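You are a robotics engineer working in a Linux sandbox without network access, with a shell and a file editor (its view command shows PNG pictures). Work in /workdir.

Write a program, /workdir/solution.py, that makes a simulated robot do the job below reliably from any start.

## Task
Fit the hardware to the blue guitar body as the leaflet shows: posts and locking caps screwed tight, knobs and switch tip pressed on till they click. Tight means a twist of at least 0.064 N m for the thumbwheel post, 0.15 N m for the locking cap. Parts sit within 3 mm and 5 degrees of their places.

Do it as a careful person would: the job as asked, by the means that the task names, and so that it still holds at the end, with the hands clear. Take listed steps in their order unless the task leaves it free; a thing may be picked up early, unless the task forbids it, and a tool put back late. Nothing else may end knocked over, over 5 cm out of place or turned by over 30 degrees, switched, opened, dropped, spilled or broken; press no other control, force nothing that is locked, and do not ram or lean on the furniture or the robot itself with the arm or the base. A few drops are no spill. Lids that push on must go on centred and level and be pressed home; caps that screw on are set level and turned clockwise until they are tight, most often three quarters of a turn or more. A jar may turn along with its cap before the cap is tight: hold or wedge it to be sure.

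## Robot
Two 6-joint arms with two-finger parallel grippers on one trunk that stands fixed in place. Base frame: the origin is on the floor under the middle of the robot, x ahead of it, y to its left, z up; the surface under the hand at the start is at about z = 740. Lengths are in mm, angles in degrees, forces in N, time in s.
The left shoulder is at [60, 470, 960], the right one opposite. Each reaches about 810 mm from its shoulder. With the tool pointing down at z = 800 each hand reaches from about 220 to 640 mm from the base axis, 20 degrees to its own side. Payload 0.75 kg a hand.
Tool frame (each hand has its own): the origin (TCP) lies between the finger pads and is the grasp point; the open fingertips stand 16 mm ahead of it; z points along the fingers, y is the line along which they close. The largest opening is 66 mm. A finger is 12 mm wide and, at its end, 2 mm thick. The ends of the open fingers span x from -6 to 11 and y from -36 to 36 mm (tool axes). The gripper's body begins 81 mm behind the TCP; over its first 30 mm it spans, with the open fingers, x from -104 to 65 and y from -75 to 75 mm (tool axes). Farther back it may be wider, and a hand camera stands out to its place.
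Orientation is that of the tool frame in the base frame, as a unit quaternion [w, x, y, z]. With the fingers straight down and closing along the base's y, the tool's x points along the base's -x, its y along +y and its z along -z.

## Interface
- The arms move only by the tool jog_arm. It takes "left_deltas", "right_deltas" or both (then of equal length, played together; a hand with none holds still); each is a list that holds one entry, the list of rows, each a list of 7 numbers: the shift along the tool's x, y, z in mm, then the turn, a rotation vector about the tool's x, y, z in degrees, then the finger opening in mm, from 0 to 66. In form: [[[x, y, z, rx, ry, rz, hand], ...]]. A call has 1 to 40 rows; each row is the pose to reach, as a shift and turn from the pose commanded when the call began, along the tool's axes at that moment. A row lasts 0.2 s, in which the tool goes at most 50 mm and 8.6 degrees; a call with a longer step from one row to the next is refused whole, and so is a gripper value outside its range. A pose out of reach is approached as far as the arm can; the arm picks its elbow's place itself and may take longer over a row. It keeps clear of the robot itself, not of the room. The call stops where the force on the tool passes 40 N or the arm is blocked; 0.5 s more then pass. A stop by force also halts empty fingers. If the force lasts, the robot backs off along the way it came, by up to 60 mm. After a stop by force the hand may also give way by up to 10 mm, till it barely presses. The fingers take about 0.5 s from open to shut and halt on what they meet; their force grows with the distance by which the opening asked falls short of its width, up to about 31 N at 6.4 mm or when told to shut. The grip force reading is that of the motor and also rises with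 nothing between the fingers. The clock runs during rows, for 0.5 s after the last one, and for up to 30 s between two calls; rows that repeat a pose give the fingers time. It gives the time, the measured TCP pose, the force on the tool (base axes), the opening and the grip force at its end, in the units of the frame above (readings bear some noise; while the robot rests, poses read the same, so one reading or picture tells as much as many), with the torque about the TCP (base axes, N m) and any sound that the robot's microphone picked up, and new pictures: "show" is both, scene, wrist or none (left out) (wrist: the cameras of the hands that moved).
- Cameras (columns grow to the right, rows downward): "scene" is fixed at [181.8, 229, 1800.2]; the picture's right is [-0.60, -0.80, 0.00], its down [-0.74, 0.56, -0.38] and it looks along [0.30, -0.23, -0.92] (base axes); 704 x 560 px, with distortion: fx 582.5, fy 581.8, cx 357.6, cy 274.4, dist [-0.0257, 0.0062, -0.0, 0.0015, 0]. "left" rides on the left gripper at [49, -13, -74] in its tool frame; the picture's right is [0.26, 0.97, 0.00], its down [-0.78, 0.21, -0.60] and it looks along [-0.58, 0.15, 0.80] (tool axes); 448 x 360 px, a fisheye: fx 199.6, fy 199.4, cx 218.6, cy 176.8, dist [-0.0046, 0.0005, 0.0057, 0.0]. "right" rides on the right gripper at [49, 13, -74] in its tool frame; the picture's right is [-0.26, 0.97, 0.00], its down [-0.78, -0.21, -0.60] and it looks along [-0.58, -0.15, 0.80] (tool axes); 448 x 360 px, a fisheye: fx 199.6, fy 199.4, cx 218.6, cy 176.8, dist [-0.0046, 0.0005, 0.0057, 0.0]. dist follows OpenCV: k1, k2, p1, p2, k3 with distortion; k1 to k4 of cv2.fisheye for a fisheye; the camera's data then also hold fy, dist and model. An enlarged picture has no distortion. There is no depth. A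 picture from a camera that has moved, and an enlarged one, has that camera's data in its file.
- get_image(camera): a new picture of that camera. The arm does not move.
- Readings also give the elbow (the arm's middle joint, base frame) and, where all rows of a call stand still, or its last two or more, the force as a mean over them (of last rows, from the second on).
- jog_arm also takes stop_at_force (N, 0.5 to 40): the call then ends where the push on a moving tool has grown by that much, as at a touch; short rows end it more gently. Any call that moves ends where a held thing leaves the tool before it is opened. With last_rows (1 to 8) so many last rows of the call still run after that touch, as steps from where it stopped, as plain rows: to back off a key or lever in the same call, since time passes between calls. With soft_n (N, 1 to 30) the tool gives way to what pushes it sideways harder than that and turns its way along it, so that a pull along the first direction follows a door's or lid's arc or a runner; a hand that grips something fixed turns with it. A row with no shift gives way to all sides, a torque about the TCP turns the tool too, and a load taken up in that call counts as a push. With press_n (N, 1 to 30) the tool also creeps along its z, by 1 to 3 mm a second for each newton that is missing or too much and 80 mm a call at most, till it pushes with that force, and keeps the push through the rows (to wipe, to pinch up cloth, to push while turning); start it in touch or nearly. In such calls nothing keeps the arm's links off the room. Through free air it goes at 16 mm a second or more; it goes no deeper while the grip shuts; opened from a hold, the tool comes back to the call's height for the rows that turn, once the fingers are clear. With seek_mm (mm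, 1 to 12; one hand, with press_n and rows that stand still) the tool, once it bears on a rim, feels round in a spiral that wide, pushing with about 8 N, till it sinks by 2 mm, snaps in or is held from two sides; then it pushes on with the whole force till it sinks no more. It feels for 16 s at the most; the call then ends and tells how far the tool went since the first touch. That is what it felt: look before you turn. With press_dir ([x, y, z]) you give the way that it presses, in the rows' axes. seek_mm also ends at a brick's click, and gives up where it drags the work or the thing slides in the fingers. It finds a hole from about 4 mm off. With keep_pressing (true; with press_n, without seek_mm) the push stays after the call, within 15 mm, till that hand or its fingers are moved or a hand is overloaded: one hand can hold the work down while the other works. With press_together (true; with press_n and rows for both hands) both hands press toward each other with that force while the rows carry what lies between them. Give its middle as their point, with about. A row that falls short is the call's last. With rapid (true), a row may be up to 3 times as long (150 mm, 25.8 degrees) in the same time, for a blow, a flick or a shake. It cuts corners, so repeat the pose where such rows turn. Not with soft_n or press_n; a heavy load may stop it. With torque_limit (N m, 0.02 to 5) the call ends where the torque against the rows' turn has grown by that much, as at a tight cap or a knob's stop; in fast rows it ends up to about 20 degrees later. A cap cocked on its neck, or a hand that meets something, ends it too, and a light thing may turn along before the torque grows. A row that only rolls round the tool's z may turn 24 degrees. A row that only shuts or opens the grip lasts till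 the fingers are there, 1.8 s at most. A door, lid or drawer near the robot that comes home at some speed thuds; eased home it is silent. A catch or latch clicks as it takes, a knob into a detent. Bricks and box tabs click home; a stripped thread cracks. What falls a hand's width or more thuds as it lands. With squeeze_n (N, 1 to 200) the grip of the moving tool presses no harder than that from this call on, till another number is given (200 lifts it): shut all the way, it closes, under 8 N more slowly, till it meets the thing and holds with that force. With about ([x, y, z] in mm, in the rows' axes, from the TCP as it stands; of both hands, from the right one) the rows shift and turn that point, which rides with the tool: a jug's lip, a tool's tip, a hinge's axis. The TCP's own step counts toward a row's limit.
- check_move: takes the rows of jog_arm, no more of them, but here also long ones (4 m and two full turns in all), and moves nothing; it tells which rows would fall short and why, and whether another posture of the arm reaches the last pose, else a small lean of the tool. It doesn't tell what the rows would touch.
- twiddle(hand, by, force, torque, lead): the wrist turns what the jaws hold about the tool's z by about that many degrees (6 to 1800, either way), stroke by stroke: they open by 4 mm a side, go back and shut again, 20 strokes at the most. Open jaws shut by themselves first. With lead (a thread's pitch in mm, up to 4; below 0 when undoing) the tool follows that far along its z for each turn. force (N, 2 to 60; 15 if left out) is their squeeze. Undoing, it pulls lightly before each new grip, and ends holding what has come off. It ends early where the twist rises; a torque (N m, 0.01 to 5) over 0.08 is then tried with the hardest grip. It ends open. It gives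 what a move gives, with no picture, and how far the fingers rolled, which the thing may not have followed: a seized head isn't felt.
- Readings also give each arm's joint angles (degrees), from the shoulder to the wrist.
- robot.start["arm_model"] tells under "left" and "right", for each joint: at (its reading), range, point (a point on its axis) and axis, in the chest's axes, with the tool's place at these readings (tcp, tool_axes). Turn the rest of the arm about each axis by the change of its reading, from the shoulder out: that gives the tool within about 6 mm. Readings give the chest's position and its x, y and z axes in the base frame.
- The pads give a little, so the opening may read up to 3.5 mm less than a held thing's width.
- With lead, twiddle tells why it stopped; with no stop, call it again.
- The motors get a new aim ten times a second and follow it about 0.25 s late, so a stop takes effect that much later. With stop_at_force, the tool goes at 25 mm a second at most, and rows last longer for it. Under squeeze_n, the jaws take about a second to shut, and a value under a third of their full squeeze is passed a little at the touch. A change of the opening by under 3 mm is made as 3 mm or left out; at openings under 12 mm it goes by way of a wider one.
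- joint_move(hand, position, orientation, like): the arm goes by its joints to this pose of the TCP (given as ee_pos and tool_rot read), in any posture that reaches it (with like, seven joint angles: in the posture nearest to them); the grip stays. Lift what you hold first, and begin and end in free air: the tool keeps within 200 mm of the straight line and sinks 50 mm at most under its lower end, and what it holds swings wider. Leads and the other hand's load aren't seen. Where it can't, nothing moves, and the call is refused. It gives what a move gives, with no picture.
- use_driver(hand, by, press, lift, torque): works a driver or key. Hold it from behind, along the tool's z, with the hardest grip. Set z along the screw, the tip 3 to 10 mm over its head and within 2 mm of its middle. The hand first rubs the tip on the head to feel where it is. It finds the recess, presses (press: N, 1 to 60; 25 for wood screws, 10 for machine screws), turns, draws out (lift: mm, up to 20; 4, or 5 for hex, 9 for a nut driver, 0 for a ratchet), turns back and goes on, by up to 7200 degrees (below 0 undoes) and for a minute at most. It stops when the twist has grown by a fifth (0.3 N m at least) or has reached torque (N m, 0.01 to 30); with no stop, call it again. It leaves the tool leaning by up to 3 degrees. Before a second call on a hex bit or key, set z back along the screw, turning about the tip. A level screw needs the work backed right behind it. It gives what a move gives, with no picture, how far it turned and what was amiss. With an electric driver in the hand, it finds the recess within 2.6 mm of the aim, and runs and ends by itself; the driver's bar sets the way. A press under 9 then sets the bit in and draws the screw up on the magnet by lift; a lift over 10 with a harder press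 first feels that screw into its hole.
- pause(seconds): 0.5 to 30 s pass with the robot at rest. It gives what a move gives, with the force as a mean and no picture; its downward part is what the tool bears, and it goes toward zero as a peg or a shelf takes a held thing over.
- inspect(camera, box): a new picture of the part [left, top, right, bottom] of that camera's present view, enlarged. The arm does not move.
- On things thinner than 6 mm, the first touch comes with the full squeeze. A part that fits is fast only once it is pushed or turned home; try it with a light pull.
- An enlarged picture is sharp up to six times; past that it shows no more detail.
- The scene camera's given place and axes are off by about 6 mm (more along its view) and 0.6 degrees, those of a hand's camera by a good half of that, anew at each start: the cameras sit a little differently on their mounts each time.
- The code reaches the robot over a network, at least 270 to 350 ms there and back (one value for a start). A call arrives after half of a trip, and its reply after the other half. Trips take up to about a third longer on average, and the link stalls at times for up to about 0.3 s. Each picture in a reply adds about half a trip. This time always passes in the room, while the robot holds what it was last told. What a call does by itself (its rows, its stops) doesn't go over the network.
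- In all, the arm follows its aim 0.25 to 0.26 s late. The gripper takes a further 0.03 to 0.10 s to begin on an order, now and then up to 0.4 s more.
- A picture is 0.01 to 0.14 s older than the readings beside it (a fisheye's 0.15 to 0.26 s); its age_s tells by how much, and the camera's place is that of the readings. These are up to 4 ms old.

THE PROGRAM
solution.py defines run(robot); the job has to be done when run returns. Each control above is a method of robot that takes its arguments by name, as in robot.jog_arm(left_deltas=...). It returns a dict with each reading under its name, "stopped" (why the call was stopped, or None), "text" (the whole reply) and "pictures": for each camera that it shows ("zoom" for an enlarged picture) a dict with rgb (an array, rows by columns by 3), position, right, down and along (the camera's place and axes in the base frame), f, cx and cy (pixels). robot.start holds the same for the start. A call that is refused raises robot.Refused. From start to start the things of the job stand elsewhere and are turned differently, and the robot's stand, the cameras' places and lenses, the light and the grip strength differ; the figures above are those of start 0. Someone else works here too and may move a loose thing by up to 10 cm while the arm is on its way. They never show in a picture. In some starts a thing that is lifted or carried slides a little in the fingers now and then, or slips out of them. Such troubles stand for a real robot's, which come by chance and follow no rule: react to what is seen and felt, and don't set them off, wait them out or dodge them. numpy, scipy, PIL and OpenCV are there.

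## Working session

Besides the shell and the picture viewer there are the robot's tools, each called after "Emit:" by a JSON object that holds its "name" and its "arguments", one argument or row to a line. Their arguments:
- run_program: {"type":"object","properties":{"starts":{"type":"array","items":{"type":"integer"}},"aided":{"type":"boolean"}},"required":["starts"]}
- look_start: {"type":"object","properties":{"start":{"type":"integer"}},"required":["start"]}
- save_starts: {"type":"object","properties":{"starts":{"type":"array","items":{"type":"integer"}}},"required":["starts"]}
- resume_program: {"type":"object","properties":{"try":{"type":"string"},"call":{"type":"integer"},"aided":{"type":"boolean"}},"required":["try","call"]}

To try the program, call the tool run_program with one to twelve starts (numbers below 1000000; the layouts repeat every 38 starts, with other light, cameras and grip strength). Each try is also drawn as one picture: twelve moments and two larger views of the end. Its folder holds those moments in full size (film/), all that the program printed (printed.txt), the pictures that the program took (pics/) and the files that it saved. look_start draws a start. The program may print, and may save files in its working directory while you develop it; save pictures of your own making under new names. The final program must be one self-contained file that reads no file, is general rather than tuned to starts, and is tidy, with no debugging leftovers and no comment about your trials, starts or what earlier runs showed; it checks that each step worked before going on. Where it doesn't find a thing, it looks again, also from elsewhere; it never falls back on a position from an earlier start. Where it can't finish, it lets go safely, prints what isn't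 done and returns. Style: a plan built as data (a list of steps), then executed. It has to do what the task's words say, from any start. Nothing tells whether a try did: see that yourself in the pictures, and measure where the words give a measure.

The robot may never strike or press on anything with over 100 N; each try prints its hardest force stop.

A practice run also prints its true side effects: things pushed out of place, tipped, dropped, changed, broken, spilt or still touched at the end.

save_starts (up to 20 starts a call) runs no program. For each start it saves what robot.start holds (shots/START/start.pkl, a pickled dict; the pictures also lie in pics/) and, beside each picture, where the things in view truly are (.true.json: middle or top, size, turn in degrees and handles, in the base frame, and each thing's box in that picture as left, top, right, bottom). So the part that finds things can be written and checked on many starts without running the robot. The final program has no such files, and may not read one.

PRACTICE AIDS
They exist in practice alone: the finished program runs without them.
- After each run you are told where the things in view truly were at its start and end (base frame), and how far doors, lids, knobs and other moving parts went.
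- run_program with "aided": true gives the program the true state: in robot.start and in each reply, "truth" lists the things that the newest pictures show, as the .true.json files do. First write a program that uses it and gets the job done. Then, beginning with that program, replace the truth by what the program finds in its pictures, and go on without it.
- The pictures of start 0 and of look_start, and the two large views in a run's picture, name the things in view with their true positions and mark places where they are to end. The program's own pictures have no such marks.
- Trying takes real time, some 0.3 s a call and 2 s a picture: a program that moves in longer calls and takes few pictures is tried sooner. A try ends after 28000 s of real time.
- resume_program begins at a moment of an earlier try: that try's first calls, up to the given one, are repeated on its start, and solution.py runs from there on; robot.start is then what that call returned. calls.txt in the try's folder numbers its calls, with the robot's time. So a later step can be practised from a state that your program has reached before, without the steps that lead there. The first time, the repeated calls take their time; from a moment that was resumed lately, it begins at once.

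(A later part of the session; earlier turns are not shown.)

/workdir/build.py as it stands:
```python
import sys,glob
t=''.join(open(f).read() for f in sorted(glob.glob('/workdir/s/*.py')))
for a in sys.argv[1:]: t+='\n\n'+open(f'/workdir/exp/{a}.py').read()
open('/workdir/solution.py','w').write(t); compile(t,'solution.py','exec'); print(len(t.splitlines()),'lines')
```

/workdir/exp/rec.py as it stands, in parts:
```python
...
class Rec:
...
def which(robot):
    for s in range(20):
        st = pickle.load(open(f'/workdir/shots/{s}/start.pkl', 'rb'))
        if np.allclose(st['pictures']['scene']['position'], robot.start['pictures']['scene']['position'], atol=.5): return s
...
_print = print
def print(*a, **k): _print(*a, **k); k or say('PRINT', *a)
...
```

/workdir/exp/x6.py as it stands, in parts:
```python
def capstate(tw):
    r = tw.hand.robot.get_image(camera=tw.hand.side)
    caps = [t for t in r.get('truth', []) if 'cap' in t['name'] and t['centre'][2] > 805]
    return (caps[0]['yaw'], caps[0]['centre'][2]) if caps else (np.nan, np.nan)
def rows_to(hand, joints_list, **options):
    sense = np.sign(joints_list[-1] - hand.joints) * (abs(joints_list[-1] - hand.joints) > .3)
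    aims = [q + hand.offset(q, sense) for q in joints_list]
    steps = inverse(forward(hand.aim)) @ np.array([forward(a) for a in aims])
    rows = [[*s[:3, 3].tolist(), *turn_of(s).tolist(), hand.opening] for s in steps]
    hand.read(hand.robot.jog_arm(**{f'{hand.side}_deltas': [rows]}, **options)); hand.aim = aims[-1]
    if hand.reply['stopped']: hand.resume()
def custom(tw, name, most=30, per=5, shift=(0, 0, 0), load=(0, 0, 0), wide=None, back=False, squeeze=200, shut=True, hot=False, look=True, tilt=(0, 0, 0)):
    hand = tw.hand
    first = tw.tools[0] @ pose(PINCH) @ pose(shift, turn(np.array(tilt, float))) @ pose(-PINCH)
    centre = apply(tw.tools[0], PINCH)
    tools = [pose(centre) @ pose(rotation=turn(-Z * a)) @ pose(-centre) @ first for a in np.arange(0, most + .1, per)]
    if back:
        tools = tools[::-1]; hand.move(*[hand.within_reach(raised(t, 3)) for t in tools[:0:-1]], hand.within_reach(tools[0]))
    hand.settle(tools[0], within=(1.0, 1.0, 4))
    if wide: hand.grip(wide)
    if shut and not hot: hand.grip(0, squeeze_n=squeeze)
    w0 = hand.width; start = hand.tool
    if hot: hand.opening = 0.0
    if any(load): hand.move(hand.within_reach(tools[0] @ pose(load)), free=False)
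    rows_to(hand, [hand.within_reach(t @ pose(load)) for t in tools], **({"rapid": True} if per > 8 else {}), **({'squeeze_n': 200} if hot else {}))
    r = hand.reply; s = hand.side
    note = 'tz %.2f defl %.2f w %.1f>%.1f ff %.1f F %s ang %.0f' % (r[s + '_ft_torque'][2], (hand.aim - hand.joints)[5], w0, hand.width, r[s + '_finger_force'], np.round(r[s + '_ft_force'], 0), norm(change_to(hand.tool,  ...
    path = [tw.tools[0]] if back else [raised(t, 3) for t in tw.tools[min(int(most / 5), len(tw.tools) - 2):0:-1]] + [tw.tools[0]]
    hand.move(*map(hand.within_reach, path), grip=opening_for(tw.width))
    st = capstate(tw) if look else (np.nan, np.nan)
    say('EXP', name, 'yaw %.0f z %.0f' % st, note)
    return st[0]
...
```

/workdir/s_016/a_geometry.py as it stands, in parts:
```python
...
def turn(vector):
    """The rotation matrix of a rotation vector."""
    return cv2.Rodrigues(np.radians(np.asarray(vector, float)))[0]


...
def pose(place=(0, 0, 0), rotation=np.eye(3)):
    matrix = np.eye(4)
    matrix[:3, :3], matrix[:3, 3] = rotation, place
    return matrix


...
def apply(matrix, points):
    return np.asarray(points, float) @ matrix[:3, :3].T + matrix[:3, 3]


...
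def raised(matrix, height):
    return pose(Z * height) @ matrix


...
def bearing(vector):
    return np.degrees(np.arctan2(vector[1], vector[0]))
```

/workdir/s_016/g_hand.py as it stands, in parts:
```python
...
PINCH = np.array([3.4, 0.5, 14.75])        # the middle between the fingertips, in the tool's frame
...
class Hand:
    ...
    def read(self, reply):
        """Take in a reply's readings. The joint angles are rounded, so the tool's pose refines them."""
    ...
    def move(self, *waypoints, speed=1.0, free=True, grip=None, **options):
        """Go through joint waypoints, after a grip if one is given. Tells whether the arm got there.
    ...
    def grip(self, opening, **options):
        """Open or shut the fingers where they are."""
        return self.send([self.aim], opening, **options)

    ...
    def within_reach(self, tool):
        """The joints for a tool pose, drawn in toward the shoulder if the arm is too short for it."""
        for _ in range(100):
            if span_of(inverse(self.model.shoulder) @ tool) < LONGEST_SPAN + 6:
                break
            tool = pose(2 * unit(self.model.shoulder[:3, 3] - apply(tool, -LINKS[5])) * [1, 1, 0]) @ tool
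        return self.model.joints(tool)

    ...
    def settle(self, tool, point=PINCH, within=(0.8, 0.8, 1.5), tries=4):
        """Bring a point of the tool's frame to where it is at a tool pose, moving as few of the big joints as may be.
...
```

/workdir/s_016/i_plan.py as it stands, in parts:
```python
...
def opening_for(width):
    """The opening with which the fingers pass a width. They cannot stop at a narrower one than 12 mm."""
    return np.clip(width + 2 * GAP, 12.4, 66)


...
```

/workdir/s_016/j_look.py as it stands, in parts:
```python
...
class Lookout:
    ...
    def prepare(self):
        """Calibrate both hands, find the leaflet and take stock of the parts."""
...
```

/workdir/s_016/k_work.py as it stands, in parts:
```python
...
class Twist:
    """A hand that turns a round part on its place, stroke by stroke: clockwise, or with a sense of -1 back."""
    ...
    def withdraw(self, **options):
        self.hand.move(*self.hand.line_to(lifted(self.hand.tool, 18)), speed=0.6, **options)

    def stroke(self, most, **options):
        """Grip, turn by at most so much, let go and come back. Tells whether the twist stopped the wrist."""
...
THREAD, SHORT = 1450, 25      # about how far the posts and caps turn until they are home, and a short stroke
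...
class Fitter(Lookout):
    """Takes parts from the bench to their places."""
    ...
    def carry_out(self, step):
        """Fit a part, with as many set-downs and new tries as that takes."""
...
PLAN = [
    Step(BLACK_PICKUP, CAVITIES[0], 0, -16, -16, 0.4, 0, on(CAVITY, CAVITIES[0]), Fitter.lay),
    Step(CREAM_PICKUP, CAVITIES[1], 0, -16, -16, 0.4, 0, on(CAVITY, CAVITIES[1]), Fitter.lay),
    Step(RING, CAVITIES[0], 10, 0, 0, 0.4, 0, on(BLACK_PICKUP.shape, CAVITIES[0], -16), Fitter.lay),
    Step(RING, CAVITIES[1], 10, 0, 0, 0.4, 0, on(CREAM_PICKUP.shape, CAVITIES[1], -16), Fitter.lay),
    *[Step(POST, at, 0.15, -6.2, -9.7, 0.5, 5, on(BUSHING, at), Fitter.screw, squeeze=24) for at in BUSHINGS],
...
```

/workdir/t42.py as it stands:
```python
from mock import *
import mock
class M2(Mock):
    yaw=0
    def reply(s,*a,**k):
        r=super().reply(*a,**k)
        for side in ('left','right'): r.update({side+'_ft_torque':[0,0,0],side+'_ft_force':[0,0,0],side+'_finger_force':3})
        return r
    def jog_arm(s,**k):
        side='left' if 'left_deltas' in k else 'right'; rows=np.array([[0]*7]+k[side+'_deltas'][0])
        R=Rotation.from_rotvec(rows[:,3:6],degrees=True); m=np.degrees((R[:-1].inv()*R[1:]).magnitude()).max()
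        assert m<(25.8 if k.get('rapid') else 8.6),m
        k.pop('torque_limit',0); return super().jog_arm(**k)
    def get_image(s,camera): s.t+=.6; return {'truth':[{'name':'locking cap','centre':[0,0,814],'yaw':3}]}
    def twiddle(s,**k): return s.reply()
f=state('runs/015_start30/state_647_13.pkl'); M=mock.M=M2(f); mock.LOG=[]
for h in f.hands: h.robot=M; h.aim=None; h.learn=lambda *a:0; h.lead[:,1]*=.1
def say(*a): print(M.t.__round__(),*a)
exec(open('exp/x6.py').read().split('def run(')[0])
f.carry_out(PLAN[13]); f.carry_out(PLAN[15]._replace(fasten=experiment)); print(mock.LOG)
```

```bash
cd /workdir; python3 - <<'E'
src=open('exp/x6.py').read()
head=src[:src.index('def custom')]
body='''
def go_to(tw, i):
    ks = list(range(tw.at, i, 1 if i > tw.at else -1)) + [i]
    tw.hand.move(*[tw.hand.within_reach(raised(tw.tools[k], 3)) for k in ks[::2]], tw.hand.within_reach(tw.tools[i]), grip=opening_for(tw.width)); tw.at = i
def trial(tw, name, i, n, d=0, tilt=0, xo=0, squeeze=14, every=1):
    hand = tw.hand; j = int(np.clip(i + n, 0, len(tw.tools) - 1))
    go_to(tw, i)
    local = pose(PINCH) @ pose((xo, 0, 0), turn(X * float(tilt))) @ pose(-PINCH)
    tools = [tw.tools[k] @ local for k in range(i, j + np.sign(n), np.sign(n))]
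    hand.settle(tools[0], within=(1.0, 1.0, 4), tries=2)
    if d: hand.move(hand.within_reach(raised(tools[0], -d)), free=False, speed=.5)
    z0 = apply(hand.tool, PINCH)[2] - apply(tools[0], PINCH)[2]; F0 = hand.reply[hand.side + '_ft_force'][2]
    hand.grip(0, squeeze_n=squeeze); w0 = hand.width
    rows_to(hand, [hand.within_reach(raised(t, -d)) for t in tools[::every]], **({'rapid': True} if every > 1 else {}))
    r = hand.reply; s = hand.side; z1 = apply(hand.tool, PINCH)[2] - apply(tools[-1], PINCH)[2]
    note = 'head %.0f n %d d %.1f tilt %.0f xo %.1f z0 %.1f z1 %.1f F0 %.0f F1 %.0f tz %.2f w0 %.1f w1 %.1f ff %.1f' % (
        (-bearing(tools[0][:3, 1]) + 45) % 180 - 45, j - i, d, tilt, xo, z0, z1, F0, r[s + '_ft_force'][2], r[s + '_ft_torque'][2], w0, hand.width, r[s + '_finger_force'])
    hand.move(hand.within_reach(raised(tw.tools[j], 3)), grip=opening_for(max(tw.width, hand.width + 1))); tw.at = j
    st = capstate(tw)
    tw.angle = tw.angle + (-st[0] - tw.angle + 180) % 360 - 180 if np.isfinite(st[0]) else tw.angle
    say('EXP', name, 'a %.0f z %.0f' % (tw.angle, st[1]), note)
    return tw.angle
def home(tw, name, n=12):
    for _ in range(14):
        last = tw.angle
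        if trial(tw, name, 0, n) - last < 0.6 * 5 * min(n, len(tw.tools) - 1): break
def experiment(self, part, step):
    tw = Twist(self, part, step, 1); tw.last = None; tw.at = 0
    while tw.turned < 0.93 * THREAD: tw.stroke(max(0.93 * THREAD - tw.turned, SHORT), torque_limit=0.08) if tw.turned < 0.8 * THREAD else setattr(tw, 'turned', 1e4)
    tw.angle = -capstate(tw)[0]; tw.tools = tw.sight()
    home(tw, 'home', 20); base = trial(tw, 'base', 0, 6)
    rng = np.random.default_rng(START); count = 0; N = len(tw.tools)
    heads = np.array([(-bearing(t[:3, 1]) + 45) % 180 - 45 for t in tw.tools[:N - 5]])
    while Rec.t < 720 and count < 24:
        count += 1
        if count % 6 == 0: go_to(tw, min(tw.at, N - 6)); tw.tools = tw.sight()
        want = rng.choice([-15, -15, 0, 0, 25, 50, 78, 78, 120])
        i = int(abs((heads - want + 90) % 180 - 90).argmin())
        d = rng.uniform(0, 12) if BARE else rng.uniform(1, 6)
        now = trial(tw, 'test', i, 5, d, rng.choice([-5, 0, 0, 5]), rng.uniform(-2, 2))
        if now > base + 3.5:
            for k in range(3):
                if trial(tw, 'back', min(i + 8, N - 1), -8, d * (k > 0), squeeze=200) < base: break
            home(tw, 'rehome', 10); base = tw.angle
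        else: base = max(base, now)
    tw.tools = tw.sight()
    for k in range(3): trial(tw, 'full', 0, 5, squeeze=22)
    for k in range(2): trial(tw, 'fast', 0, 12, squeeze=22, every=3)
    i = int(abs((heads + 5 + 90) % 180 - 90).argmin())
    for d in (2, 3.5, 5, 3.5): trial(tw, 'down', i, 6, d, squeeze=22)
    tw.withdraw(opening=30)
    return True
def run(robot):
    global START, BARE
    START = which(robot); BARE = START in (0, 4, 7)
    robot = Rec(robot); t0 = time.process_time()
    try:
        fitter = Fitter(robot); fitter.prepare()
        if not BARE: fitter.carry_out(PLAN[13]); say('DONE 13')
        fitter.carry_out(PLAN[14 if START in (13, 1, 12, 10, 19) else 15]._replace(fasten=experiment))
    except Exception: say(traceback.format_exc()); _print(traceback.format_exc()[-200:])
    say('END cpu', time.process_time() - t0)
_advance = Fitter.advance
def advance(self, *a):
    if Rec.t > 450: raise RuntimeError('late')
    return _advance(self, *a)
Fitter.advance = advance
'''
open('exp/x7.py','w').write(head+body)
t=open('t42.py').read().replace("exp/x6.py","exp/x7.py").replace("f.carry_out(PLAN[13]); f.carry_out(PLAN[15]._replace(fasten=experiment))","START=3; BARE=False; f.carry_out(PLAN[13]); f.carry_out(PLAN[14]._replace(fasten=experiment))").replace("'yaw':3","'yaw':np.random.choice([3,3,3,-5])")
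open('t44.py','w').write(t)
E
grep -n "def bearing" -A4 s/a_geometry.py; timeout 500 python3 t44.py 2>&1 | cut -c1-150 | awk 'NR<6||NR%5==0' | tail -20
```

```text
95:def bearing(vector):
96-    return np.degrees(np.arctan2(vector[1], vector[0]))
97-
248 EXP home a 5 z 814 head 60 n 20 d 0.0 tilt 0 xo 0.0 z0 0.0 z1 0.9 F0 0 F1 0 tz 0.00 w0 19.0 w1 19.0 ff 3.0
258 EXP base a -3 z 814 head 60 n 6 d 0.0 tilt 0 xo 0.0 z0 0.0 z1 0.9 F0 0 F1 0 tz 0.00 w0 19.0 w1 19.0 ff 3.0
272 EXP test a -3 z 814 head 78 n 5 d 2.2 tilt -5 xo 1.2 z0 -2.2 z1 -1.3 F0 0 F1 0 tz 0.00 w0 19.0 w1 19.0 ff 3.0
282 EXP test a 5 z 814 head 80 n 5 d 1.5 tilt 0 xo -0.3 z0 -1.5 z1 -0.6 F0 0 F1 0 tz 0.00 w0 19.0 w1 19.0 ff 3.0
291 EXP back a -3 z 814 head 120 n -8 d 0.0 tilt 0 xo 0.0 z0 0.0 z1 -0.9 F0 0 F1 0 tz 0.00 w0 19.0 w1 19.0 ff 3.0
349 EXP test a -3 z 814 head -17 n 5 d 3.0 tilt -5 xo 0.1 z0 -2.9 z1 -3.8 F0 0 F1 0 tz 0.00 w0 19.0 w1 19.0 ff 3.0
402 EXP rehome a -3 z 814 head 60 n 10 d 0.0 tilt 0 xo 0.0 z0 0.0 z1 0.9 F0 0 F1 0 tz 0.00 w0 19.0 w1 19.0 ff 3.0
467 EXP back a -3 z 814 head 15 n -8 d 2.5 tilt 0 xo 0.0 z0 -2.5 z1 -1.6 F0 0 F1 0 tz 0.00 w0 19.0 w1 19.0 ff 3.0
531 EXP test a 5 z 814 head 60 n 5 d 1.5 tilt 0 xo 0.6 z0 -1.4 z1 -0.6 F0 0 F1 0 tz 0.00 w0 19.0 w1 19.0 ff 3.0
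604 EXP test a -3 z 814 head 122 n 5 d 5.4 tilt 5 xo -1.6 z0 -5.4 z1 -6.3 F0 0 F1 0 tz 0.00 w0 19.0 w1 19.0 ff 3.0
686 EXP test a 5 z 814 head 78 n 5 d 4.7 tilt -5 xo 1.0 z0 -4.7 z1 -3.8 F0 0 F1 0 tz 0.00 w0 19.0 w1 19.0 ff 3.0
749 EXP full a -3 z 814 head 60 n 5 d 0.0 tilt 0 xo 0.0 z0 0.0 z1 0.9 F0 0 F1 0 tz 0.00 w0 19.0 w1 19.0 ff 3.0
796 EXP down a 5 z 814 head -10 n 5 d 3.5 tilt 0 xo 0.0 z0 -3.5 z1 -4.4 F0 0 F1 0 tz 0.00 w0 19.0 w1 19.0 ff 3.0
```

```bash
cd /workdir; python3 build.py rec x7
```

```text
2542 lines
```

Emit:
{"name": "run_program", "arguments": {
  "starts": [0,7,13,1,12,19,3,5,8,9],
  "aided": true
}}

```text
start 0: the program ran to its end; ended at 808 s after 363 calls; force stops 0; side effects: none; picture: runs/018_start0/film.png
truly, at the start (base frame, mm): black humbucker pickup middle [640.0, 252.0, 758.0], turned -79.0 degrees; pickup ring middle [423.0, 391.0, 752.0], turned 22.0 degrees; cream humbucker pickup middle [637.0, 371.0, 753.0], turned 5.0 degrees; pickup ring middle [402.0, 255.0, 752.0], turned 150.0 degrees; guitar bridge middle [526.0, -266.0, 755.0], turned 77.0 degrees; brass saddle middle [282.0, 307.0, 756.0], turned 144.0 degrees; brass saddle middle [358.0, 346.0, 756.0], turned 12.0 degrees; brass saddle middle [487.0, 353.0, 756.0], turned -94.0 degrees; brass saddle middle [511.0, 242.0, 756.0], turned -165.0 degrees; brass saddle middle [565.0, 346.0, 756.0], turned -38.0 degrees; brass saddle middle [489.0, 276.0, 756.0], turned 59.0 degrees; tailpiece middle [537.0, -325.0, 755.0], turned -70.0 degrees; thumbwheel post middle [640.0, -327.0, 751.0], turned -69.0 degrees; locking cap middle [610.0, -375.0, 755.0], turned 99.0 degrees; thumbwheel post middle [317.0, -303.0, 760.0], turned 66.0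 degrees; locking cap middle [513.0, -434.0, 755.0], turned 47.0 degrees
truly, at the end (base frame, mm): black humbucker pickup middle [641.0, 252.0, 758.0], turned -79.0 degrees; pickup ring middle [423.0, 391.0, 752.0], turned 22.0 degrees; cream humbucker pickup middle [637.0, 371.0, 753.0], turned 5.0 degrees; pickup ring middle [402.0, 255.0, 752.0], turned 149.0 degrees; guitar bridge middle [526.0, -266.0, 755.0], turned 76.0 degrees; brass saddle middle [282.0, 307.0, 756.0], turned 144.0 degrees; brass saddle middle [358.0, 346.0, 756.0], turned 12.0 degrees; brass saddle middle [487.0, 353.0, 756.0], turned -95.0 degrees; brass saddle middle [511.0, 242.0, 756.0], turned -165.0 degrees; brass saddle middle [565.0, 346.0, 756.0], turned -38.0 degrees; brass saddle middle [489.0, 276.0, 756.0], turned 59.0 degrees; tailpiece middle [537.0, -325.0, 755.0], turned -70.0 degrees; thumbwheel post middle [640.0, -327.0, 751.0], turned -69.0 degrees; locking cap middle [399.0, 85.0, 814.0], turned 105.0 degrees; thumbwheel post middle [319.0, -302.0, 760.0], turned 53.0 degrees; locking cap middle [513.0, -434.0, 755.0], turned 47.0 degrees

start 7: the program ran to its end; ended at 821 s after 369 calls; force stops 0; side effects: none; picture: runs/018_start7/film.png
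truly, at the start (base frame, mm): black humbucker pickup middle [597.0, 375.0, 762.0], turned -90.0 degrees; pickup ring middle [472.0, 375.0, 752.0], turned -90.0 degrees; cream humbucker pickup middle [661.0, 270.0, 762.0], turned -152.0 degrees; pickup ring middle [450.0, 276.0, 752.0], turned 19.0 degrees; guitar bridge middle [676.0, -276.0, 753.0], turned 47.0 degrees; brass saddle middle [688.0, 341.0, 747.0], turned -4.0 degrees; brass saddle middle [519.0, 232.0, 756.0], turned -115.0 degrees; brass saddle middle [547.0, 319.0, 756.0], turned 160.0 degrees; brass saddle middle [521.0, 323.0, 756.0], turned -85.0 degrees; brass saddle middle [408.0, 348.0, 756.0], turned -62.0 degrees; brass saddle middle [337.0, 265.0, 756.0], turned -31.0 degrees; tailpiece middle [515.0, -348.0, 755.0], turned 7.0 degrees; thumbwheel post middle [355.0, -366.0, 760.0], turned -34.0 degrees; locking cap middle [555.0, -257.0, 755.0], turned -47.0 degrees; thumbwheel post middle [578.0, -319.0, 760.0], turned -27.0 degrees; locking cap middle [618.0, -422.0, 755.0], turned 127.0 degrees
truly, at the end (base frame, mm): black humbucker pickup middle [597.0, 375.0, 762.0], turned -90.0 degrees; pickup ring middle [472.0, 375.0, 752.0], turned -90.0 degrees; cream humbucker pickup middle [661.0, 270.0, 762.0], turned -152.0 degrees; pickup ring middle [450.0, 276.0, 752.0], turned 19.0 degrees; guitar bridge middle [676.0, -276.0, 753.0], turned 47.0 degrees; brass saddle middle [688.0, 341.0, 747.0], turned -4.0 degrees; brass saddle middle [519.0, 232.0, 756.0], turned -115.0 degrees; brass saddle middle [547.0, 319.0, 756.0], turned 160.0 degrees; brass saddle middle [521.0, 323.0, 756.0], turned -85.0 degrees; brass saddle middle [408.0, 348.0, 756.0], turned -62.0 degrees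; brass saddle middle [337.0, 265.0, 756.0], turned -31.0 degrees; tailpiece middle [515.0, -348.0, 755.0], turned 7.0 degrees; thumbwheel post middle [357.0, -366.0, 760.0], turned -10.0 degrees; locking cap middle [448.0, 87.0, 814.0], turned -61.0 degrees; thumbwheel post middle [580.0, -319.0, 760.0], turned -6.0 degrees; locking cap middle [618.0, -422.0, 755.0], turned 127.0 degrees

start 13: the program ran to its end; ended at 846 s after 388 calls; force stops 0; side effects: none; picture: runs/018_start13/film.png
truly, at the start (base frame, mm): black humbucker pickup middle [588.0, 259.0, 762.0], turned -122.0 degrees; pickup ring middle [370.0, 280.0, 752.0], turned 168.0 degrees; cream humbucker pickup middle [547.0, 180.0, 762.0], turned -90.0 degrees; pickup ring middle [422.0, 180.0, 752.0], turned -90.0 degrees; guitar bridge middle [616.0, -394.0, 754.0], turned 108.0 degrees; brass saddle middle [461.0, 221.0, 756.0], turned -48.0 degrees; brass saddle middle [511.0, 271.0, 756.0], turned -80.0 degrees; brass saddle middle [504.0, 139.0, 756.0], turned 59.0 degrees; brass saddle middle [491.0, 170.0, 756.0], turned -49.0 degrees; brass saddle middle [606.0, 192.0, 756.0], turned 42.0 degrees; brass saddle middle [458.0, 242.0, 756.0], turned -166.0 degrees; tailpiece middle [537.0, -465.0, 755.0], turned -90.0 degrees; thumbwheel post middle [361.0, -443.0, 760.0], turned -169.0 degrees; locking cap middle [483.0, -388.0, 755.0], turned 75.0 degrees; thumbwheel post middle [639.0, -459.0, 751.0], turned 74.0 degrees; locking cap middle [433.0, -554.0, 746.0], turned 77.0 degrees
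truly, at the end (base frame, mm): black humbucker pickup middle [588.0, 259.0, 762.0], turned -122.0 degrees; pickup ring middle [370.0, 280.0, 752.0], turned 168.0 degrees; cream humbucker pickup middle [547.0, 180.0, 762.0], turned -90.0 degrees; pickup ring middle [422.0, 180.0, 752.0], turned -90.0 degrees; guitar bridge middle [617.0, -394.0, 754.0], turned 108.0 degrees; brass saddle middle [461.0, 221.0, 756.0], turned -48.0 degrees; brass saddle middle [511.0, 271.0, 756.0], turned -80.0 degrees; brass saddle middle [504.0, 139.0, 756.0], turned 59.0 degrees; brass saddle middle [491.0, 170.0, 756.0], turned -49.0 degrees; brass saddle middle [606.0, 192.0, 756.0], turned 42.0 degrees; brass saddle middle [458.0, 242.0, 756.0], turned -166.0 degrees; tailpiece middle [439.0, -17.0, 801.0], turned 90.0 degrees; thumbwheel post middle [360.0, -441.0, 760.0], turned 108.0 degrees; locking cap middle [482.0, -17.0, 814.0], turned -66.0 degrees; locking cap middle [433.0, -554.0, 746.0], turned 77.0 degrees; black control knob middle [398.0, -357.0, 757.0], turned 172.0 degrees

start 1: the program ran to its end; ended at 833 s after 376 calls; force stops 0; side effects: none; picture: runs/018_start1/film.png
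truly, at the start (base frame, mm): black humbucker pickup middle [686.0, 362.0, 759.0], turned 101.0 degrees; pickup ring middle [673.0, 255.0, 751.0], turned 82.0 degrees; cream humbucker pickup middle [532.0, 272.0, 762.0], turned 50.0 degrees; pickup ring middle [441.0, 283.0, 752.0], turned -171.0 degrees; guitar bridge middle [636.0, -276.0, 755.0], turned -126.0 degrees; brass saddle middle [349.0, 397.0, 756.0], turned 102.0 degrees; brass saddle middle [555.0, 341.0, 756.0], turned -138.0 degrees; brass saddle middle [333.0, 260.0, 756.0], turned 95.0 degrees; brass saddle middle [613.0, 332.0, 756.0], turned -94.0 degrees; brass saddle middle [391.0, 292.0, 756.0], turned 125.0 degrees; brass saddle middle [380.0, 395.0, 756.0], turned -168.0 degrees; tailpiece middle [612.0, -364.0, 755.0], turned 119.0 degrees; thumbwheel post middle [496.0, -355.0, 760.0], turned 52.0 degrees; locking cap middle [385.0, -269.0, 755.0], turned -153.0 degrees; thumbwheel post middle [517.0, -281.0, 760.0], turned -17.0 degrees; locking cap middle [414.0, -433.0, 755.0], turned -66.0 degrees
truly, at the end (base frame, mm): black humbucker pickup middle [687.0, 362.0, 759.0], turned 101.0 degrees; pickup ring middle [674.0, 255.0, 751.0], turned 82.0 degrees; cream humbucker pickup middle [532.0, 272.0, 762.0], turned 50.0 degrees; pickup ring middle [441.0, 283.0, 752.0], turned -171.0 degrees; brass saddle middle [349.0, 397.0, 756.0], turned 102.0 degrees; brass saddle middle [555.0, 341.0, 756.0], turned -138.0 degrees; brass saddle middle [333.0, 260.0, 756.0], turned 95.0 degrees; brass saddle middle [613.0, 332.0, 756.0], turned -94.0 degrees; brass saddle middle [391.0, 292.0, 756.0], turned 125.0 degrees; brass saddle middle [380.0, 395.0, 756.0], turned -168.0 degrees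; tailpiece middle [490.0, 88.0, 801.0], turned -90.0 degrees; thumbwheel post middle [498.0, -354.0, 760.0], turned 16.0 degrees; locking cap middle [533.0, 88.0, 814.0], turned -93.0 degrees; thumbwheel post middle [519.0, -280.0, 760.0], turned 16.0 degrees; locking cap middle [414.0, -433.0, 755.0], turned -66.0 degrees; black control knob middle [324.0, -354.0, 757.0], turned -132.0 degrees

start 12: the program ran to its end; ended at 834 s after 383 calls; force stops 0; side effects: none; picture: runs/018_start12/film.png
truly, at the start (base frame, mm): black humbucker pickup middle [611.0, 361.0, 762.0], turned 3.0 degrees; pickup ring middle [512.0, 357.0, 752.0], turned 90.0 degrees; cream humbucker pickup middle [716.0, 245.0, 762.0], turned -107.0 degrees; pickup ring middle [587.0, 243.0, 752.0], turned -72.0 degrees; guitar bridge middle [739.0, -306.0, 751.0], turned -150.0 degrees; brass saddle middle [459.0, 308.0, 756.0], turned 26.0 degrees; brass saddle middle [440.0, 259.0, 756.0], turned 38.0 degrees; brass saddle middle [540.0, 399.0, 756.0], turned 50.0 degrees; brass saddle middle [499.0, 232.0, 756.0], turned -118.0 degrees; brass saddle middle [723.0, 338.0, 747.0], turned 83.0 degrees; brass saddle middle [573.0, 317.0, 756.0], turned -170.0 degrees; tailpiece middle [637.0, -365.0, 755.0], turned -90.0 degrees; thumbwheel post middle [383.0, -379.0, 760.0], turned 75.0 degrees; locking cap middle [511.0, -280.0, 755.0], turned -99.0 degrees; thumbwheel post middle [549.0, -322.0, 760.0], turned -12.0 degrees; locking cap middle [589.0, -398.0, 755.0], turned -2.0 degrees
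truly, at the end (base frame, mm): black humbucker pickup middle [611.0, 361.0, 762.0], turned 3.0 degrees; pickup ring middle [512.0, 357.0, 752.0], turned 90.0 degrees; cream humbucker pickup middle [718.0, 245.0, 761.0], turned -106.0 degrees; pickup ring middle [587.0, 243.0, 752.0], turned -72.0 degrees; guitar bridge middle [740.0, -306.0, 751.0], turned -151.0 degrees; brass saddle middle [459.0, 308.0, 756.0], turned 26.0 degrees; brass saddle middle [440.0, 259.0, 756.0], turned 38.0 degrees; brass saddle middle [540.0, 399.0, 756.0], turned 50.0 degrees; brass saddle middle [499.0, 232.0, 756.0], turned -118.0 degrees; brass saddle middle [723.0, 338.0, 747.0], turned 83.0 degrees; brass saddle middle [573.0, 317.0, 756.0], turned -170.0 degrees; tailpiece middle [537.0, 89.0, 801.0], turned 91.0 degrees; thumbwheel post middle [381.0, -377.0, 760.0], turned 133.0 degrees; locking cap middle [580.0, 90.0, 814.0], turned -57.0 degrees; thumbwheel post middle [551.0, -322.0, 760.0], turned 4.0 degrees; locking cap middle [589.0, -398.0, 755.0], turned -2.0 degrees

start 19: the program ran to its end; ended at 832 s after 382 calls; force stops 0; side effects: none; picture: runs/018_start19/film.png
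truly, at the start (base frame, mm): black humbucker pickup middle [683.0, 326.0, 762.0], turned 103.0 degrees; pickup ring middle [554.0, 331.0, 752.0], turned -61.0 degrees; cream humbucker pickup middle [686.0, 251.0, 762.0], turned -93.0 degrees; pickup ring middle [487.0, 223.0, 752.0], turned -117.0 degrees; guitar bridge middle [627.0, -322.0, 755.0], turned 139.0 degrees; brass saddle middle [614.0, 272.0, 756.0], turned 97.0 degrees; brass saddle middle [388.0, 331.0, 756.0], turned 103.0 degrees; brass saddle middle [591.0, 219.0, 756.0], turned -63.0 degrees; brass saddle middle [572.0, 189.0, 756.0], turned -6.0 degrees; brass saddle middle [625.0, 342.0, 756.0], turned -128.0 degrees; brass saddle middle [396.0, 263.0, 756.0], turned -61.0 degrees; tailpiece middle [710.0, -406.0, 755.0], turned -92.0 degrees; thumbwheel post middle [707.0, -308.0, 760.0], turned 35.0 degrees; locking cap middle [384.0, -318.0, 755.0], turned 56.0 degrees; thumbwheel post middle [730.0, -354.0, 751.0], turned 100.0 degrees; locking cap middle [523.0, -499.0, 750.0], turned 143.0 degrees
truly, at the end (base frame, mm): black humbucker pickup middle [683.0, 326.0, 762.0], turned 103.0 degrees; pickup ring middle [554.0, 331.0, 752.0], turned -61.0 degrees; cream humbucker pickup middle [686.0, 251.0, 762.0], turned -93.0 degrees; pickup ring middle [487.0, 223.0, 752.0], turned -117.0 degrees; guitar bridge middle [627.0, -322.0, 755.0], turned 139.0 degrees; brass saddle middle [614.0, 272.0, 756.0], turned 97.0 degrees; brass saddle middle [591.0, 219.0, 756.0], turned -63.0 degrees; brass saddle middle [572.0, 189.0, 756.0], turned -6.0 degrees; brass saddle middle [625.0, 342.0, 756.0], turned -128.0 degrees; tailpiece middle [545.0, 35.0, 801.0], turned 89.0 degrees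; thumbwheel post middle [706.0, -306.0, 760.0], turned 116.0 degrees; locking cap middle [587.0, 34.0, 814.0], turned -34.0 degrees; thumbwheel post middle [730.0, -354.0, 751.0], turned 100.0 degrees; locking cap middle [523.0, -499.0, 750.0], turned 143.0 degrees; black control knob middle [474.0, -383.0, 757.0], turned -1.0 degrees; black control knob middle [405.0, -393.0, 757.0], turned -41.0 degrees

start 3: the program ran to its end; ended at 838 s after 381 calls; force stops 0; side effects: none; picture: runs/018_start3/film.png
truly, at the start (base frame, mm): black humbucker pickup middle [597.0, 225.0, 762.0], turned -90.0 degrees; pickup ring middle [476.0, 203.0, 752.0], turned -102.0 degrees; cream humbucker pickup middle [689.0, 146.0, 759.0], turned -70.0 degrees; pickup ring middle [462.0, 104.0, 752.0], turned -45.0 degrees; guitar bridge middle [587.0, -425.0, 755.0], turned -90.0 degrees; brass saddle middle [552.0, 189.0, 756.0], turned 77.0 degrees; brass saddle middle [393.0, 97.0, 756.0], turned -134.0 degrees; brass saddle middle [560.0, 84.0, 756.0], turned -51.0 degrees; brass saddle middle [337.0, 229.0, 756.0], turned -55.0 degrees; brass saddle middle [403.0, 191.0, 756.0], turned -84.0 degrees; brass saddle middle [391.0, 212.0, 756.0], turned -17.0 degrees; tailpiece middle [587.0, -515.0, 755.0], turned -90.0 degrees; thumbwheel post middle [302.0, -478.0, 751.0], turned -180.0 degrees; locking cap middle [723.0, -465.0, 746.0], turned 60.0 degrees; thumbwheel post middle [498.0, -511.0, 760.0], turned 10.0 degrees; locking cap middle [394.0, -602.0, 746.0], turned -13.0 degrees
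truly, at the end (base frame, mm): black humbucker pickup middle [597.0, 225.0, 762.0], turned -90.0 degrees; pickup ring middle [476.0, 203.0, 752.0], turned -102.0 degrees; cream humbucker pickup middle [690.0, 146.0, 759.0], turned -71.0 degrees; pickup ring middle [462.0, 104.0, 752.0], turned -45.0 degrees; guitar bridge middle [587.0, -425.0, 755.0], turned -90.0 degrees; brass saddle middle [552.0, 189.0, 756.0], turned 77.0 degrees; brass saddle middle [393.0, 97.0, 756.0], turned -134.0 degrees; brass saddle middle [337.0, 229.0, 756.0], turned -55.0 degrees; brass saddle middle [403.0, 191.0, 756.0], turned -84.0 degrees; brass saddle middle [391.0, 212.0, 756.0], turned -17.0 degrees; tailpiece middle [491.0, -63.0, 801.0], turned -91.0 degrees; thumbwheel post middle [302.0, -478.0, 751.0], turned -180.0 degrees; locking cap middle [449.0, -63.0, 814.0], turned -23.0 degrees; thumbwheel post middle [499.0, -509.0, 760.0], turned 57.0 degrees; locking cap middle [394.0, -602.0, 746.0], turned -13.0 degrees; black control knob middle [382.0, -401.0, 757.0], turned 115.0 degrees

start 5: the program ran to its end; ended at 828 s after 363 calls; force stops 0; side effects: none; picture: runs/018_start5/film.png
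truly, at the start (base frame, mm): black humbucker pickup middle [644.0, 370.0, 762.0], turned -84.0 degrees; pickup ring middle [483.0, 393.0, 752.0], turned 168.0 degrees; cream humbucker pickup middle [689.0, 267.0, 758.0], turned -141.0 degrees; pickup ring middle [472.0, 280.0, 752.0], turned -90.0 degrees; guitar bridge middle [569.0, -246.0, 755.0], turned 86.0 degrees; brass saddle middle [597.0, 323.0, 756.0], turned -177.0 degrees; brass saddle middle [629.0, 316.0, 756.0], turned 43.0 degrees; brass saddle middle [334.0, 393.0, 756.0], turned 92.0 degrees; brass saddle middle [476.0, 325.0, 756.0], turned -18.0 degrees; brass saddle middle [572.0, 329.0, 756.0], turned 53.0 degrees; brass saddle middle [342.0, 369.0, 756.0], turned 49.0 degrees; tailpiece middle [610.0, -376.0, 755.0], turned 141.0 degrees; thumbwheel post middle [415.0, -266.0, 760.0], turned -45.0 degrees; locking cap middle [676.0, -219.0, 746.0], turned 121.0 degrees; thumbwheel post middle [512.0, -352.0, 760.0], turned 30.0 degrees; locking cap middle [462.0, -382.0, 755.0], turned -156.0 degrees
truly, at the end (base frame, mm): black humbucker pickup middle [644.0, 370.0, 762.0], turned -84.0 degrees; pickup ring middle [483.0, 393.0, 752.0], turned 168.0 degrees; cream humbucker pickup middle [690.0, 267.0, 758.0], turned -142.0 degrees; pickup ring middle [472.0, 280.0, 752.0], turned -90.0 degrees; brass saddle middle [597.0, 323.0, 756.0], turned -177.0 degrees; brass saddle middle [629.0, 316.0, 756.0], turned 43.0 degrees; brass saddle middle [334.0, 393.0, 756.0], turned 92.0 degrees; brass saddle middle [476.0, 325.0, 756.0], turned -18.0 degrees; brass saddle middle [572.0, 329.0, 756.0], turned 53.0 degrees; brass saddle middle [342.0, 369.0, 756.0], turned 49.0 degrees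; tailpiece middle [491.0, 87.0, 801.0], turned -90.0 degrees; thumbwheel post middle [417.0, -266.0, 760.0], turned -17.0 degrees; locking cap middle [676.0, -219.0, 746.0], turned 121.0 degrees; thumbwheel post middle [514.0, -351.0, 760.0], turned 15.0 degrees; locking cap middle [448.0, 87.0, 814.0], turned -19.0 degrees; black control knob middle [674.0, -285.0, 753.0], turned -31.0 degrees
tailpiece at (0, 92): it is not where it was; looking again

start 8: the program ran to its end; ended at 837 s after 356 calls; force stops 0; side effects: none; picture: runs/018_start8/film.png
truly, at the start (base frame, mm): black humbucker pickup middle [570.0, 280.0, 762.0], turned -116.0 degrees; pickup ring middle [438.0, 274.0, 752.0], turned 167.0 degrees; cream humbucker pickup middle [587.0, 133.0, 762.0], turned 70.0 degrees; pickup ring middle [422.0, 180.0, 752.0], turned -90.0 degrees; guitar bridge middle [570.0, -421.0, 755.0], turned 79.0 degrees; brass saddle middle [282.0, 250.0, 756.0], turned -92.0 degrees; brass saddle middle [370.0, 247.0, 756.0], turned -50.0 degrees; brass saddle middle [284.0, 299.0, 756.0], turned -166.0 degrees; brass saddle middle [394.0, 140.0, 756.0], turned -12.0 degrees; brass saddle middle [546.0, 221.0, 756.0], turned -78.0 degrees; brass saddle middle [359.0, 212.0, 756.0], turned 146.0 degrees; tailpiece middle [537.0, -465.0, 755.0], turned -90.0 degrees; thumbwheel post middle [319.0, -348.0, 760.0], turned -14.0 degrees; locking cap middle [280.0, -399.0, 755.0], turned 47.0 degrees; thumbwheel post middle [689.0, -313.0, 751.0], turned 36.0 degrees; locking cap middle [460.0, -484.0, 755.0], turned -172.0 degrees
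truly, at the end (base frame, mm): black humbucker pickup middle [570.0, 280.0, 762.0], turned -116.0 degrees; pickup ring middle [438.0, 274.0, 752.0], turned 167.0 degrees; cream humbucker pickup middle [587.0, 133.0, 762.0], turned 70.0 degrees; pickup ring middle [422.0, 180.0, 752.0], turned -90.0 degrees; guitar bridge middle [570.0, -421.0, 755.0], turned 79.0 degrees; brass saddle middle [282.0, 250.0, 756.0], turned -92.0 degrees; brass saddle middle [370.0, 247.0, 756.0], turned -50.0 degrees; brass saddle middle [284.0, 299.0, 756.0], turned -166.0 degrees; brass saddle middle [394.0, 140.0, 756.0], turned -12.0 degrees; brass saddle middle [546.0, 221.0, 756.0], turned -78.0 degrees; brass saddle middle [359.0, 212.0, 756.0], turned 146.0 degrees; tailpiece middle [442.0, -15.0, 801.0], turned 90.0 degrees; thumbwheel post middle [320.0, -346.0, 760.0], turned 69.0 degrees; locking cap middle [398.0, -15.0, 814.0], turned -64.0 degrees; thumbwheel post middle [689.0, -313.0, 751.0], turned 36.0 degrees; locking cap middle [460.0, -484.0, 755.0], turned -172.0 degrees

start 9: the program ran to its end; ended at 839 s after 377 calls; force stops 0; side effects: none; picture: runs/018_start9/film.png
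truly, at the start (base frame, mm): black humbucker pickup middle [682.0, 252.0, 759.0], turned -121.0 degrees; pickup ring middle [472.0, 275.0, 752.0], turned -90.0 degrees; cream humbucker pickup middle [564.0, 148.0, 762.0], turned -134.0 degrees; pickup ring middle [582.0, 237.0, 752.0], turned -87.0 degrees; guitar bridge middle [587.0, -375.0, 755.0], turned -90.0 degrees; brass saddle middle [430.0, 224.0, 756.0], turned 25.0 degrees; brass saddle middle [394.0, 267.0, 756.0], turned 158.0 degrees; brass saddle middle [475.0, 139.0, 756.0], turned -71.0 degrees; brass saddle middle [425.0, 201.0, 756.0], turned -179.0 degrees; brass saddle middle [335.0, 271.0, 756.0], turned -165.0 degrees; brass saddle middle [347.0, 219.0, 756.0], turned 12.0 degrees; tailpiece middle [587.0, -465.0, 755.0], turned -90.0 degrees; thumbwheel post middle [562.0, -414.0, 760.0], turned 140.0 degrees; locking cap middle [720.0, -477.0, 746.0], turned -59.0 degrees; thumbwheel post middle [339.0, -469.0, 760.0], turned -173.0 degrees; locking cap middle [657.0, -500.0, 755.0], turned 56.0 degrees
truly, at the end (base frame, mm): black humbucker pickup middle [683.0, 252.0, 759.0], turned -121.0 degrees; pickup ring middle [472.0, 275.0, 752.0], turned -90.0 degrees; cream humbucker pickup middle [564.0, 148.0, 762.0], turned -134.0 degrees; pickup ring middle [582.0, 237.0, 752.0], turned -87.0 degrees; guitar bridge middle [587.0, -375.0, 755.0], turned -90.0 degrees; brass saddle middle [430.0, 224.0, 756.0], turned 25.0 degrees; brass saddle middle [394.0, 267.0, 756.0], turned 157.0 degrees; brass saddle middle [475.0, 139.0, 756.0], turned -71.0 degrees; brass saddle middle [425.0, 201.0, 756.0], turned -179.0 degrees; brass saddle middle [335.0, 271.0, 756.0], turned -165.0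 degrees; brass saddle middle [347.0, 219.0, 756.0], turned 12.0 degrees; tailpiece middle [492.0, -14.0, 801.0], turned -90.0 degrees; thumbwheel post middle [562.0, -412.0, 760.0], turned 83.0 degrees; locking cap middle [449.0, -14.0, 814.0], turned -99.0 degrees; black control knob middle [684.0, -421.0, 748.0], turned -162.0 degrees; black control knob middle [671.0, -343.0, 753.0], turned -64.0 degrees
```

```bash
cd /workdir; cat > t45.py <<'E'
import re,sys,numpy as np
ALL=[]
for s in (0,7,13,1,12,19,3,5,8,9):
    run=f'runs/018_start{s}'; E=[]
    for l in open(run+'/dev.txt'):
        if ' EXP ' in l:
            w=l.split(' EXP ')[1].split(); e=dict(zip(w[1::2],map(float,w[2::2]))); e['name']=w[0]; e['s']=s; E.append(e)
    ref=[e['a'] for e in E if e['name']=='base'][0]; out=[]; last=None
    for e in E:
        e['gain']=e['a']-last if last is not None else 0; last=e['a']; e['a']-=ref; n=e['name']
        if n=='home': continue
        out.append({'test':'','back':'b','rehome':'r','base':'','full':'F','fast':'S','down':'D'}[n]+'%.0f'%e['a']+('(d%.0f)'%e['d'] if s in(0,7) and n=='test' else ''))
    ALL+=E
    if __name__=='__main__': print(s,[l.split('stroke')[1].split('tips')[0] for l in open(run+'/dev.txt') if 'stroke ' in l],'ff %.0f/%.0f'%(np.median([e['ff'] for e in E if e['name']=='test']),E[-1]['ff']),*out)
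E
python3 t45.py
```

```text
0 [' left 180 lean 0 '] ff 13/18 0 2(d3) 2(d10) 2(d9) 2(d10) 2(d0) 2(d10) 2(d5) 2(d8) 3(d5) 3(d8) 3(d5) 3(d6) 3(d11) 3(d7) 4(d4) 4(d3) 4(d10) 4(d10) 4(d2) 4(d3) 4(d2) 4(d4) 4(d11) 4(d8) F4 F4 F5 S7 S8 D8 D8 D9 D9
7 [' left 180 lean 0 '] ff 13/22 0 1(d11) 1(d4) 1(d10) 5(d4) b-29 r0 2(d5) 2(d12) 2(d12) 2(d7) 2(d6) 2(d8) 4(d3) 4(d8) 4(d0) 4(d3) 4(d10) 6(d1) 6(d10) 6(d1) 6(d2) 6(d12) 6(d8) F6 F6 F6 S17 S17 D17 D17 D17 D17
13 [' right 120 lean 25 '] ff 13/21 0 0 2 3 3 4 4 4 4 4 4 4 4 4 4 4 4 5 5 F5 F5 F5 S6 S6 D6 D15 D16 D16
1 [' left 140 lean 20 '] ff 12/20 0 1 1 1 2 4 4 4 5 5 5 5 F5 F5 F5 S7 S8 D8 D8 D15 D15
12 [' left 100 lean 30 '] ff 12/19 0 0 0 3 3 3 3 3 F4 F9 F9 S12 S13 D13 D13 D14 D15
19 [' left 80 lean 40 '] ff 12/20 0 0 10 b-29 r-1 3 b-34 r-4 r5 5 5 5 5 F5 F6 F6 S8 S9 D10 D10 D18 D19
3 [' right 180 lean 0 '] ff 13/20 0 0 6 b-34 r-4 r0 0 0 0 0 12 b11 b-28 r0 0 0 0 9 b-7 r0 0 F4 F5 F5 S6 S8 D8 D18 D20 D22
5 [' left 180 lean 0 '] ff 14/24 0 1 7 b-26 r-1 -1 -1 5 b-31 r-2 -1 0 6 b-18 r-1 5 b-32 r-2 r0 F4 F5 F6 S8 S9 D26 D29 D30 D30
8 [' right 180 lean 0 '] ff 12/20 0 0 0 4 b-36 r0 r1 5 b-30 r0 r1 1 1 6 b-28 r0 0 0 0 2 F4 F4 F5 S7 S9 D9 D20 D21 D21
9 [' right 145 lean 15 '] ff 12/19 0 0 0 0 2 2 2 4 4 5 5 5 5 5 5 5 5 F6 F6 F7 S8 S8 D8 D9 D12 D12
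```

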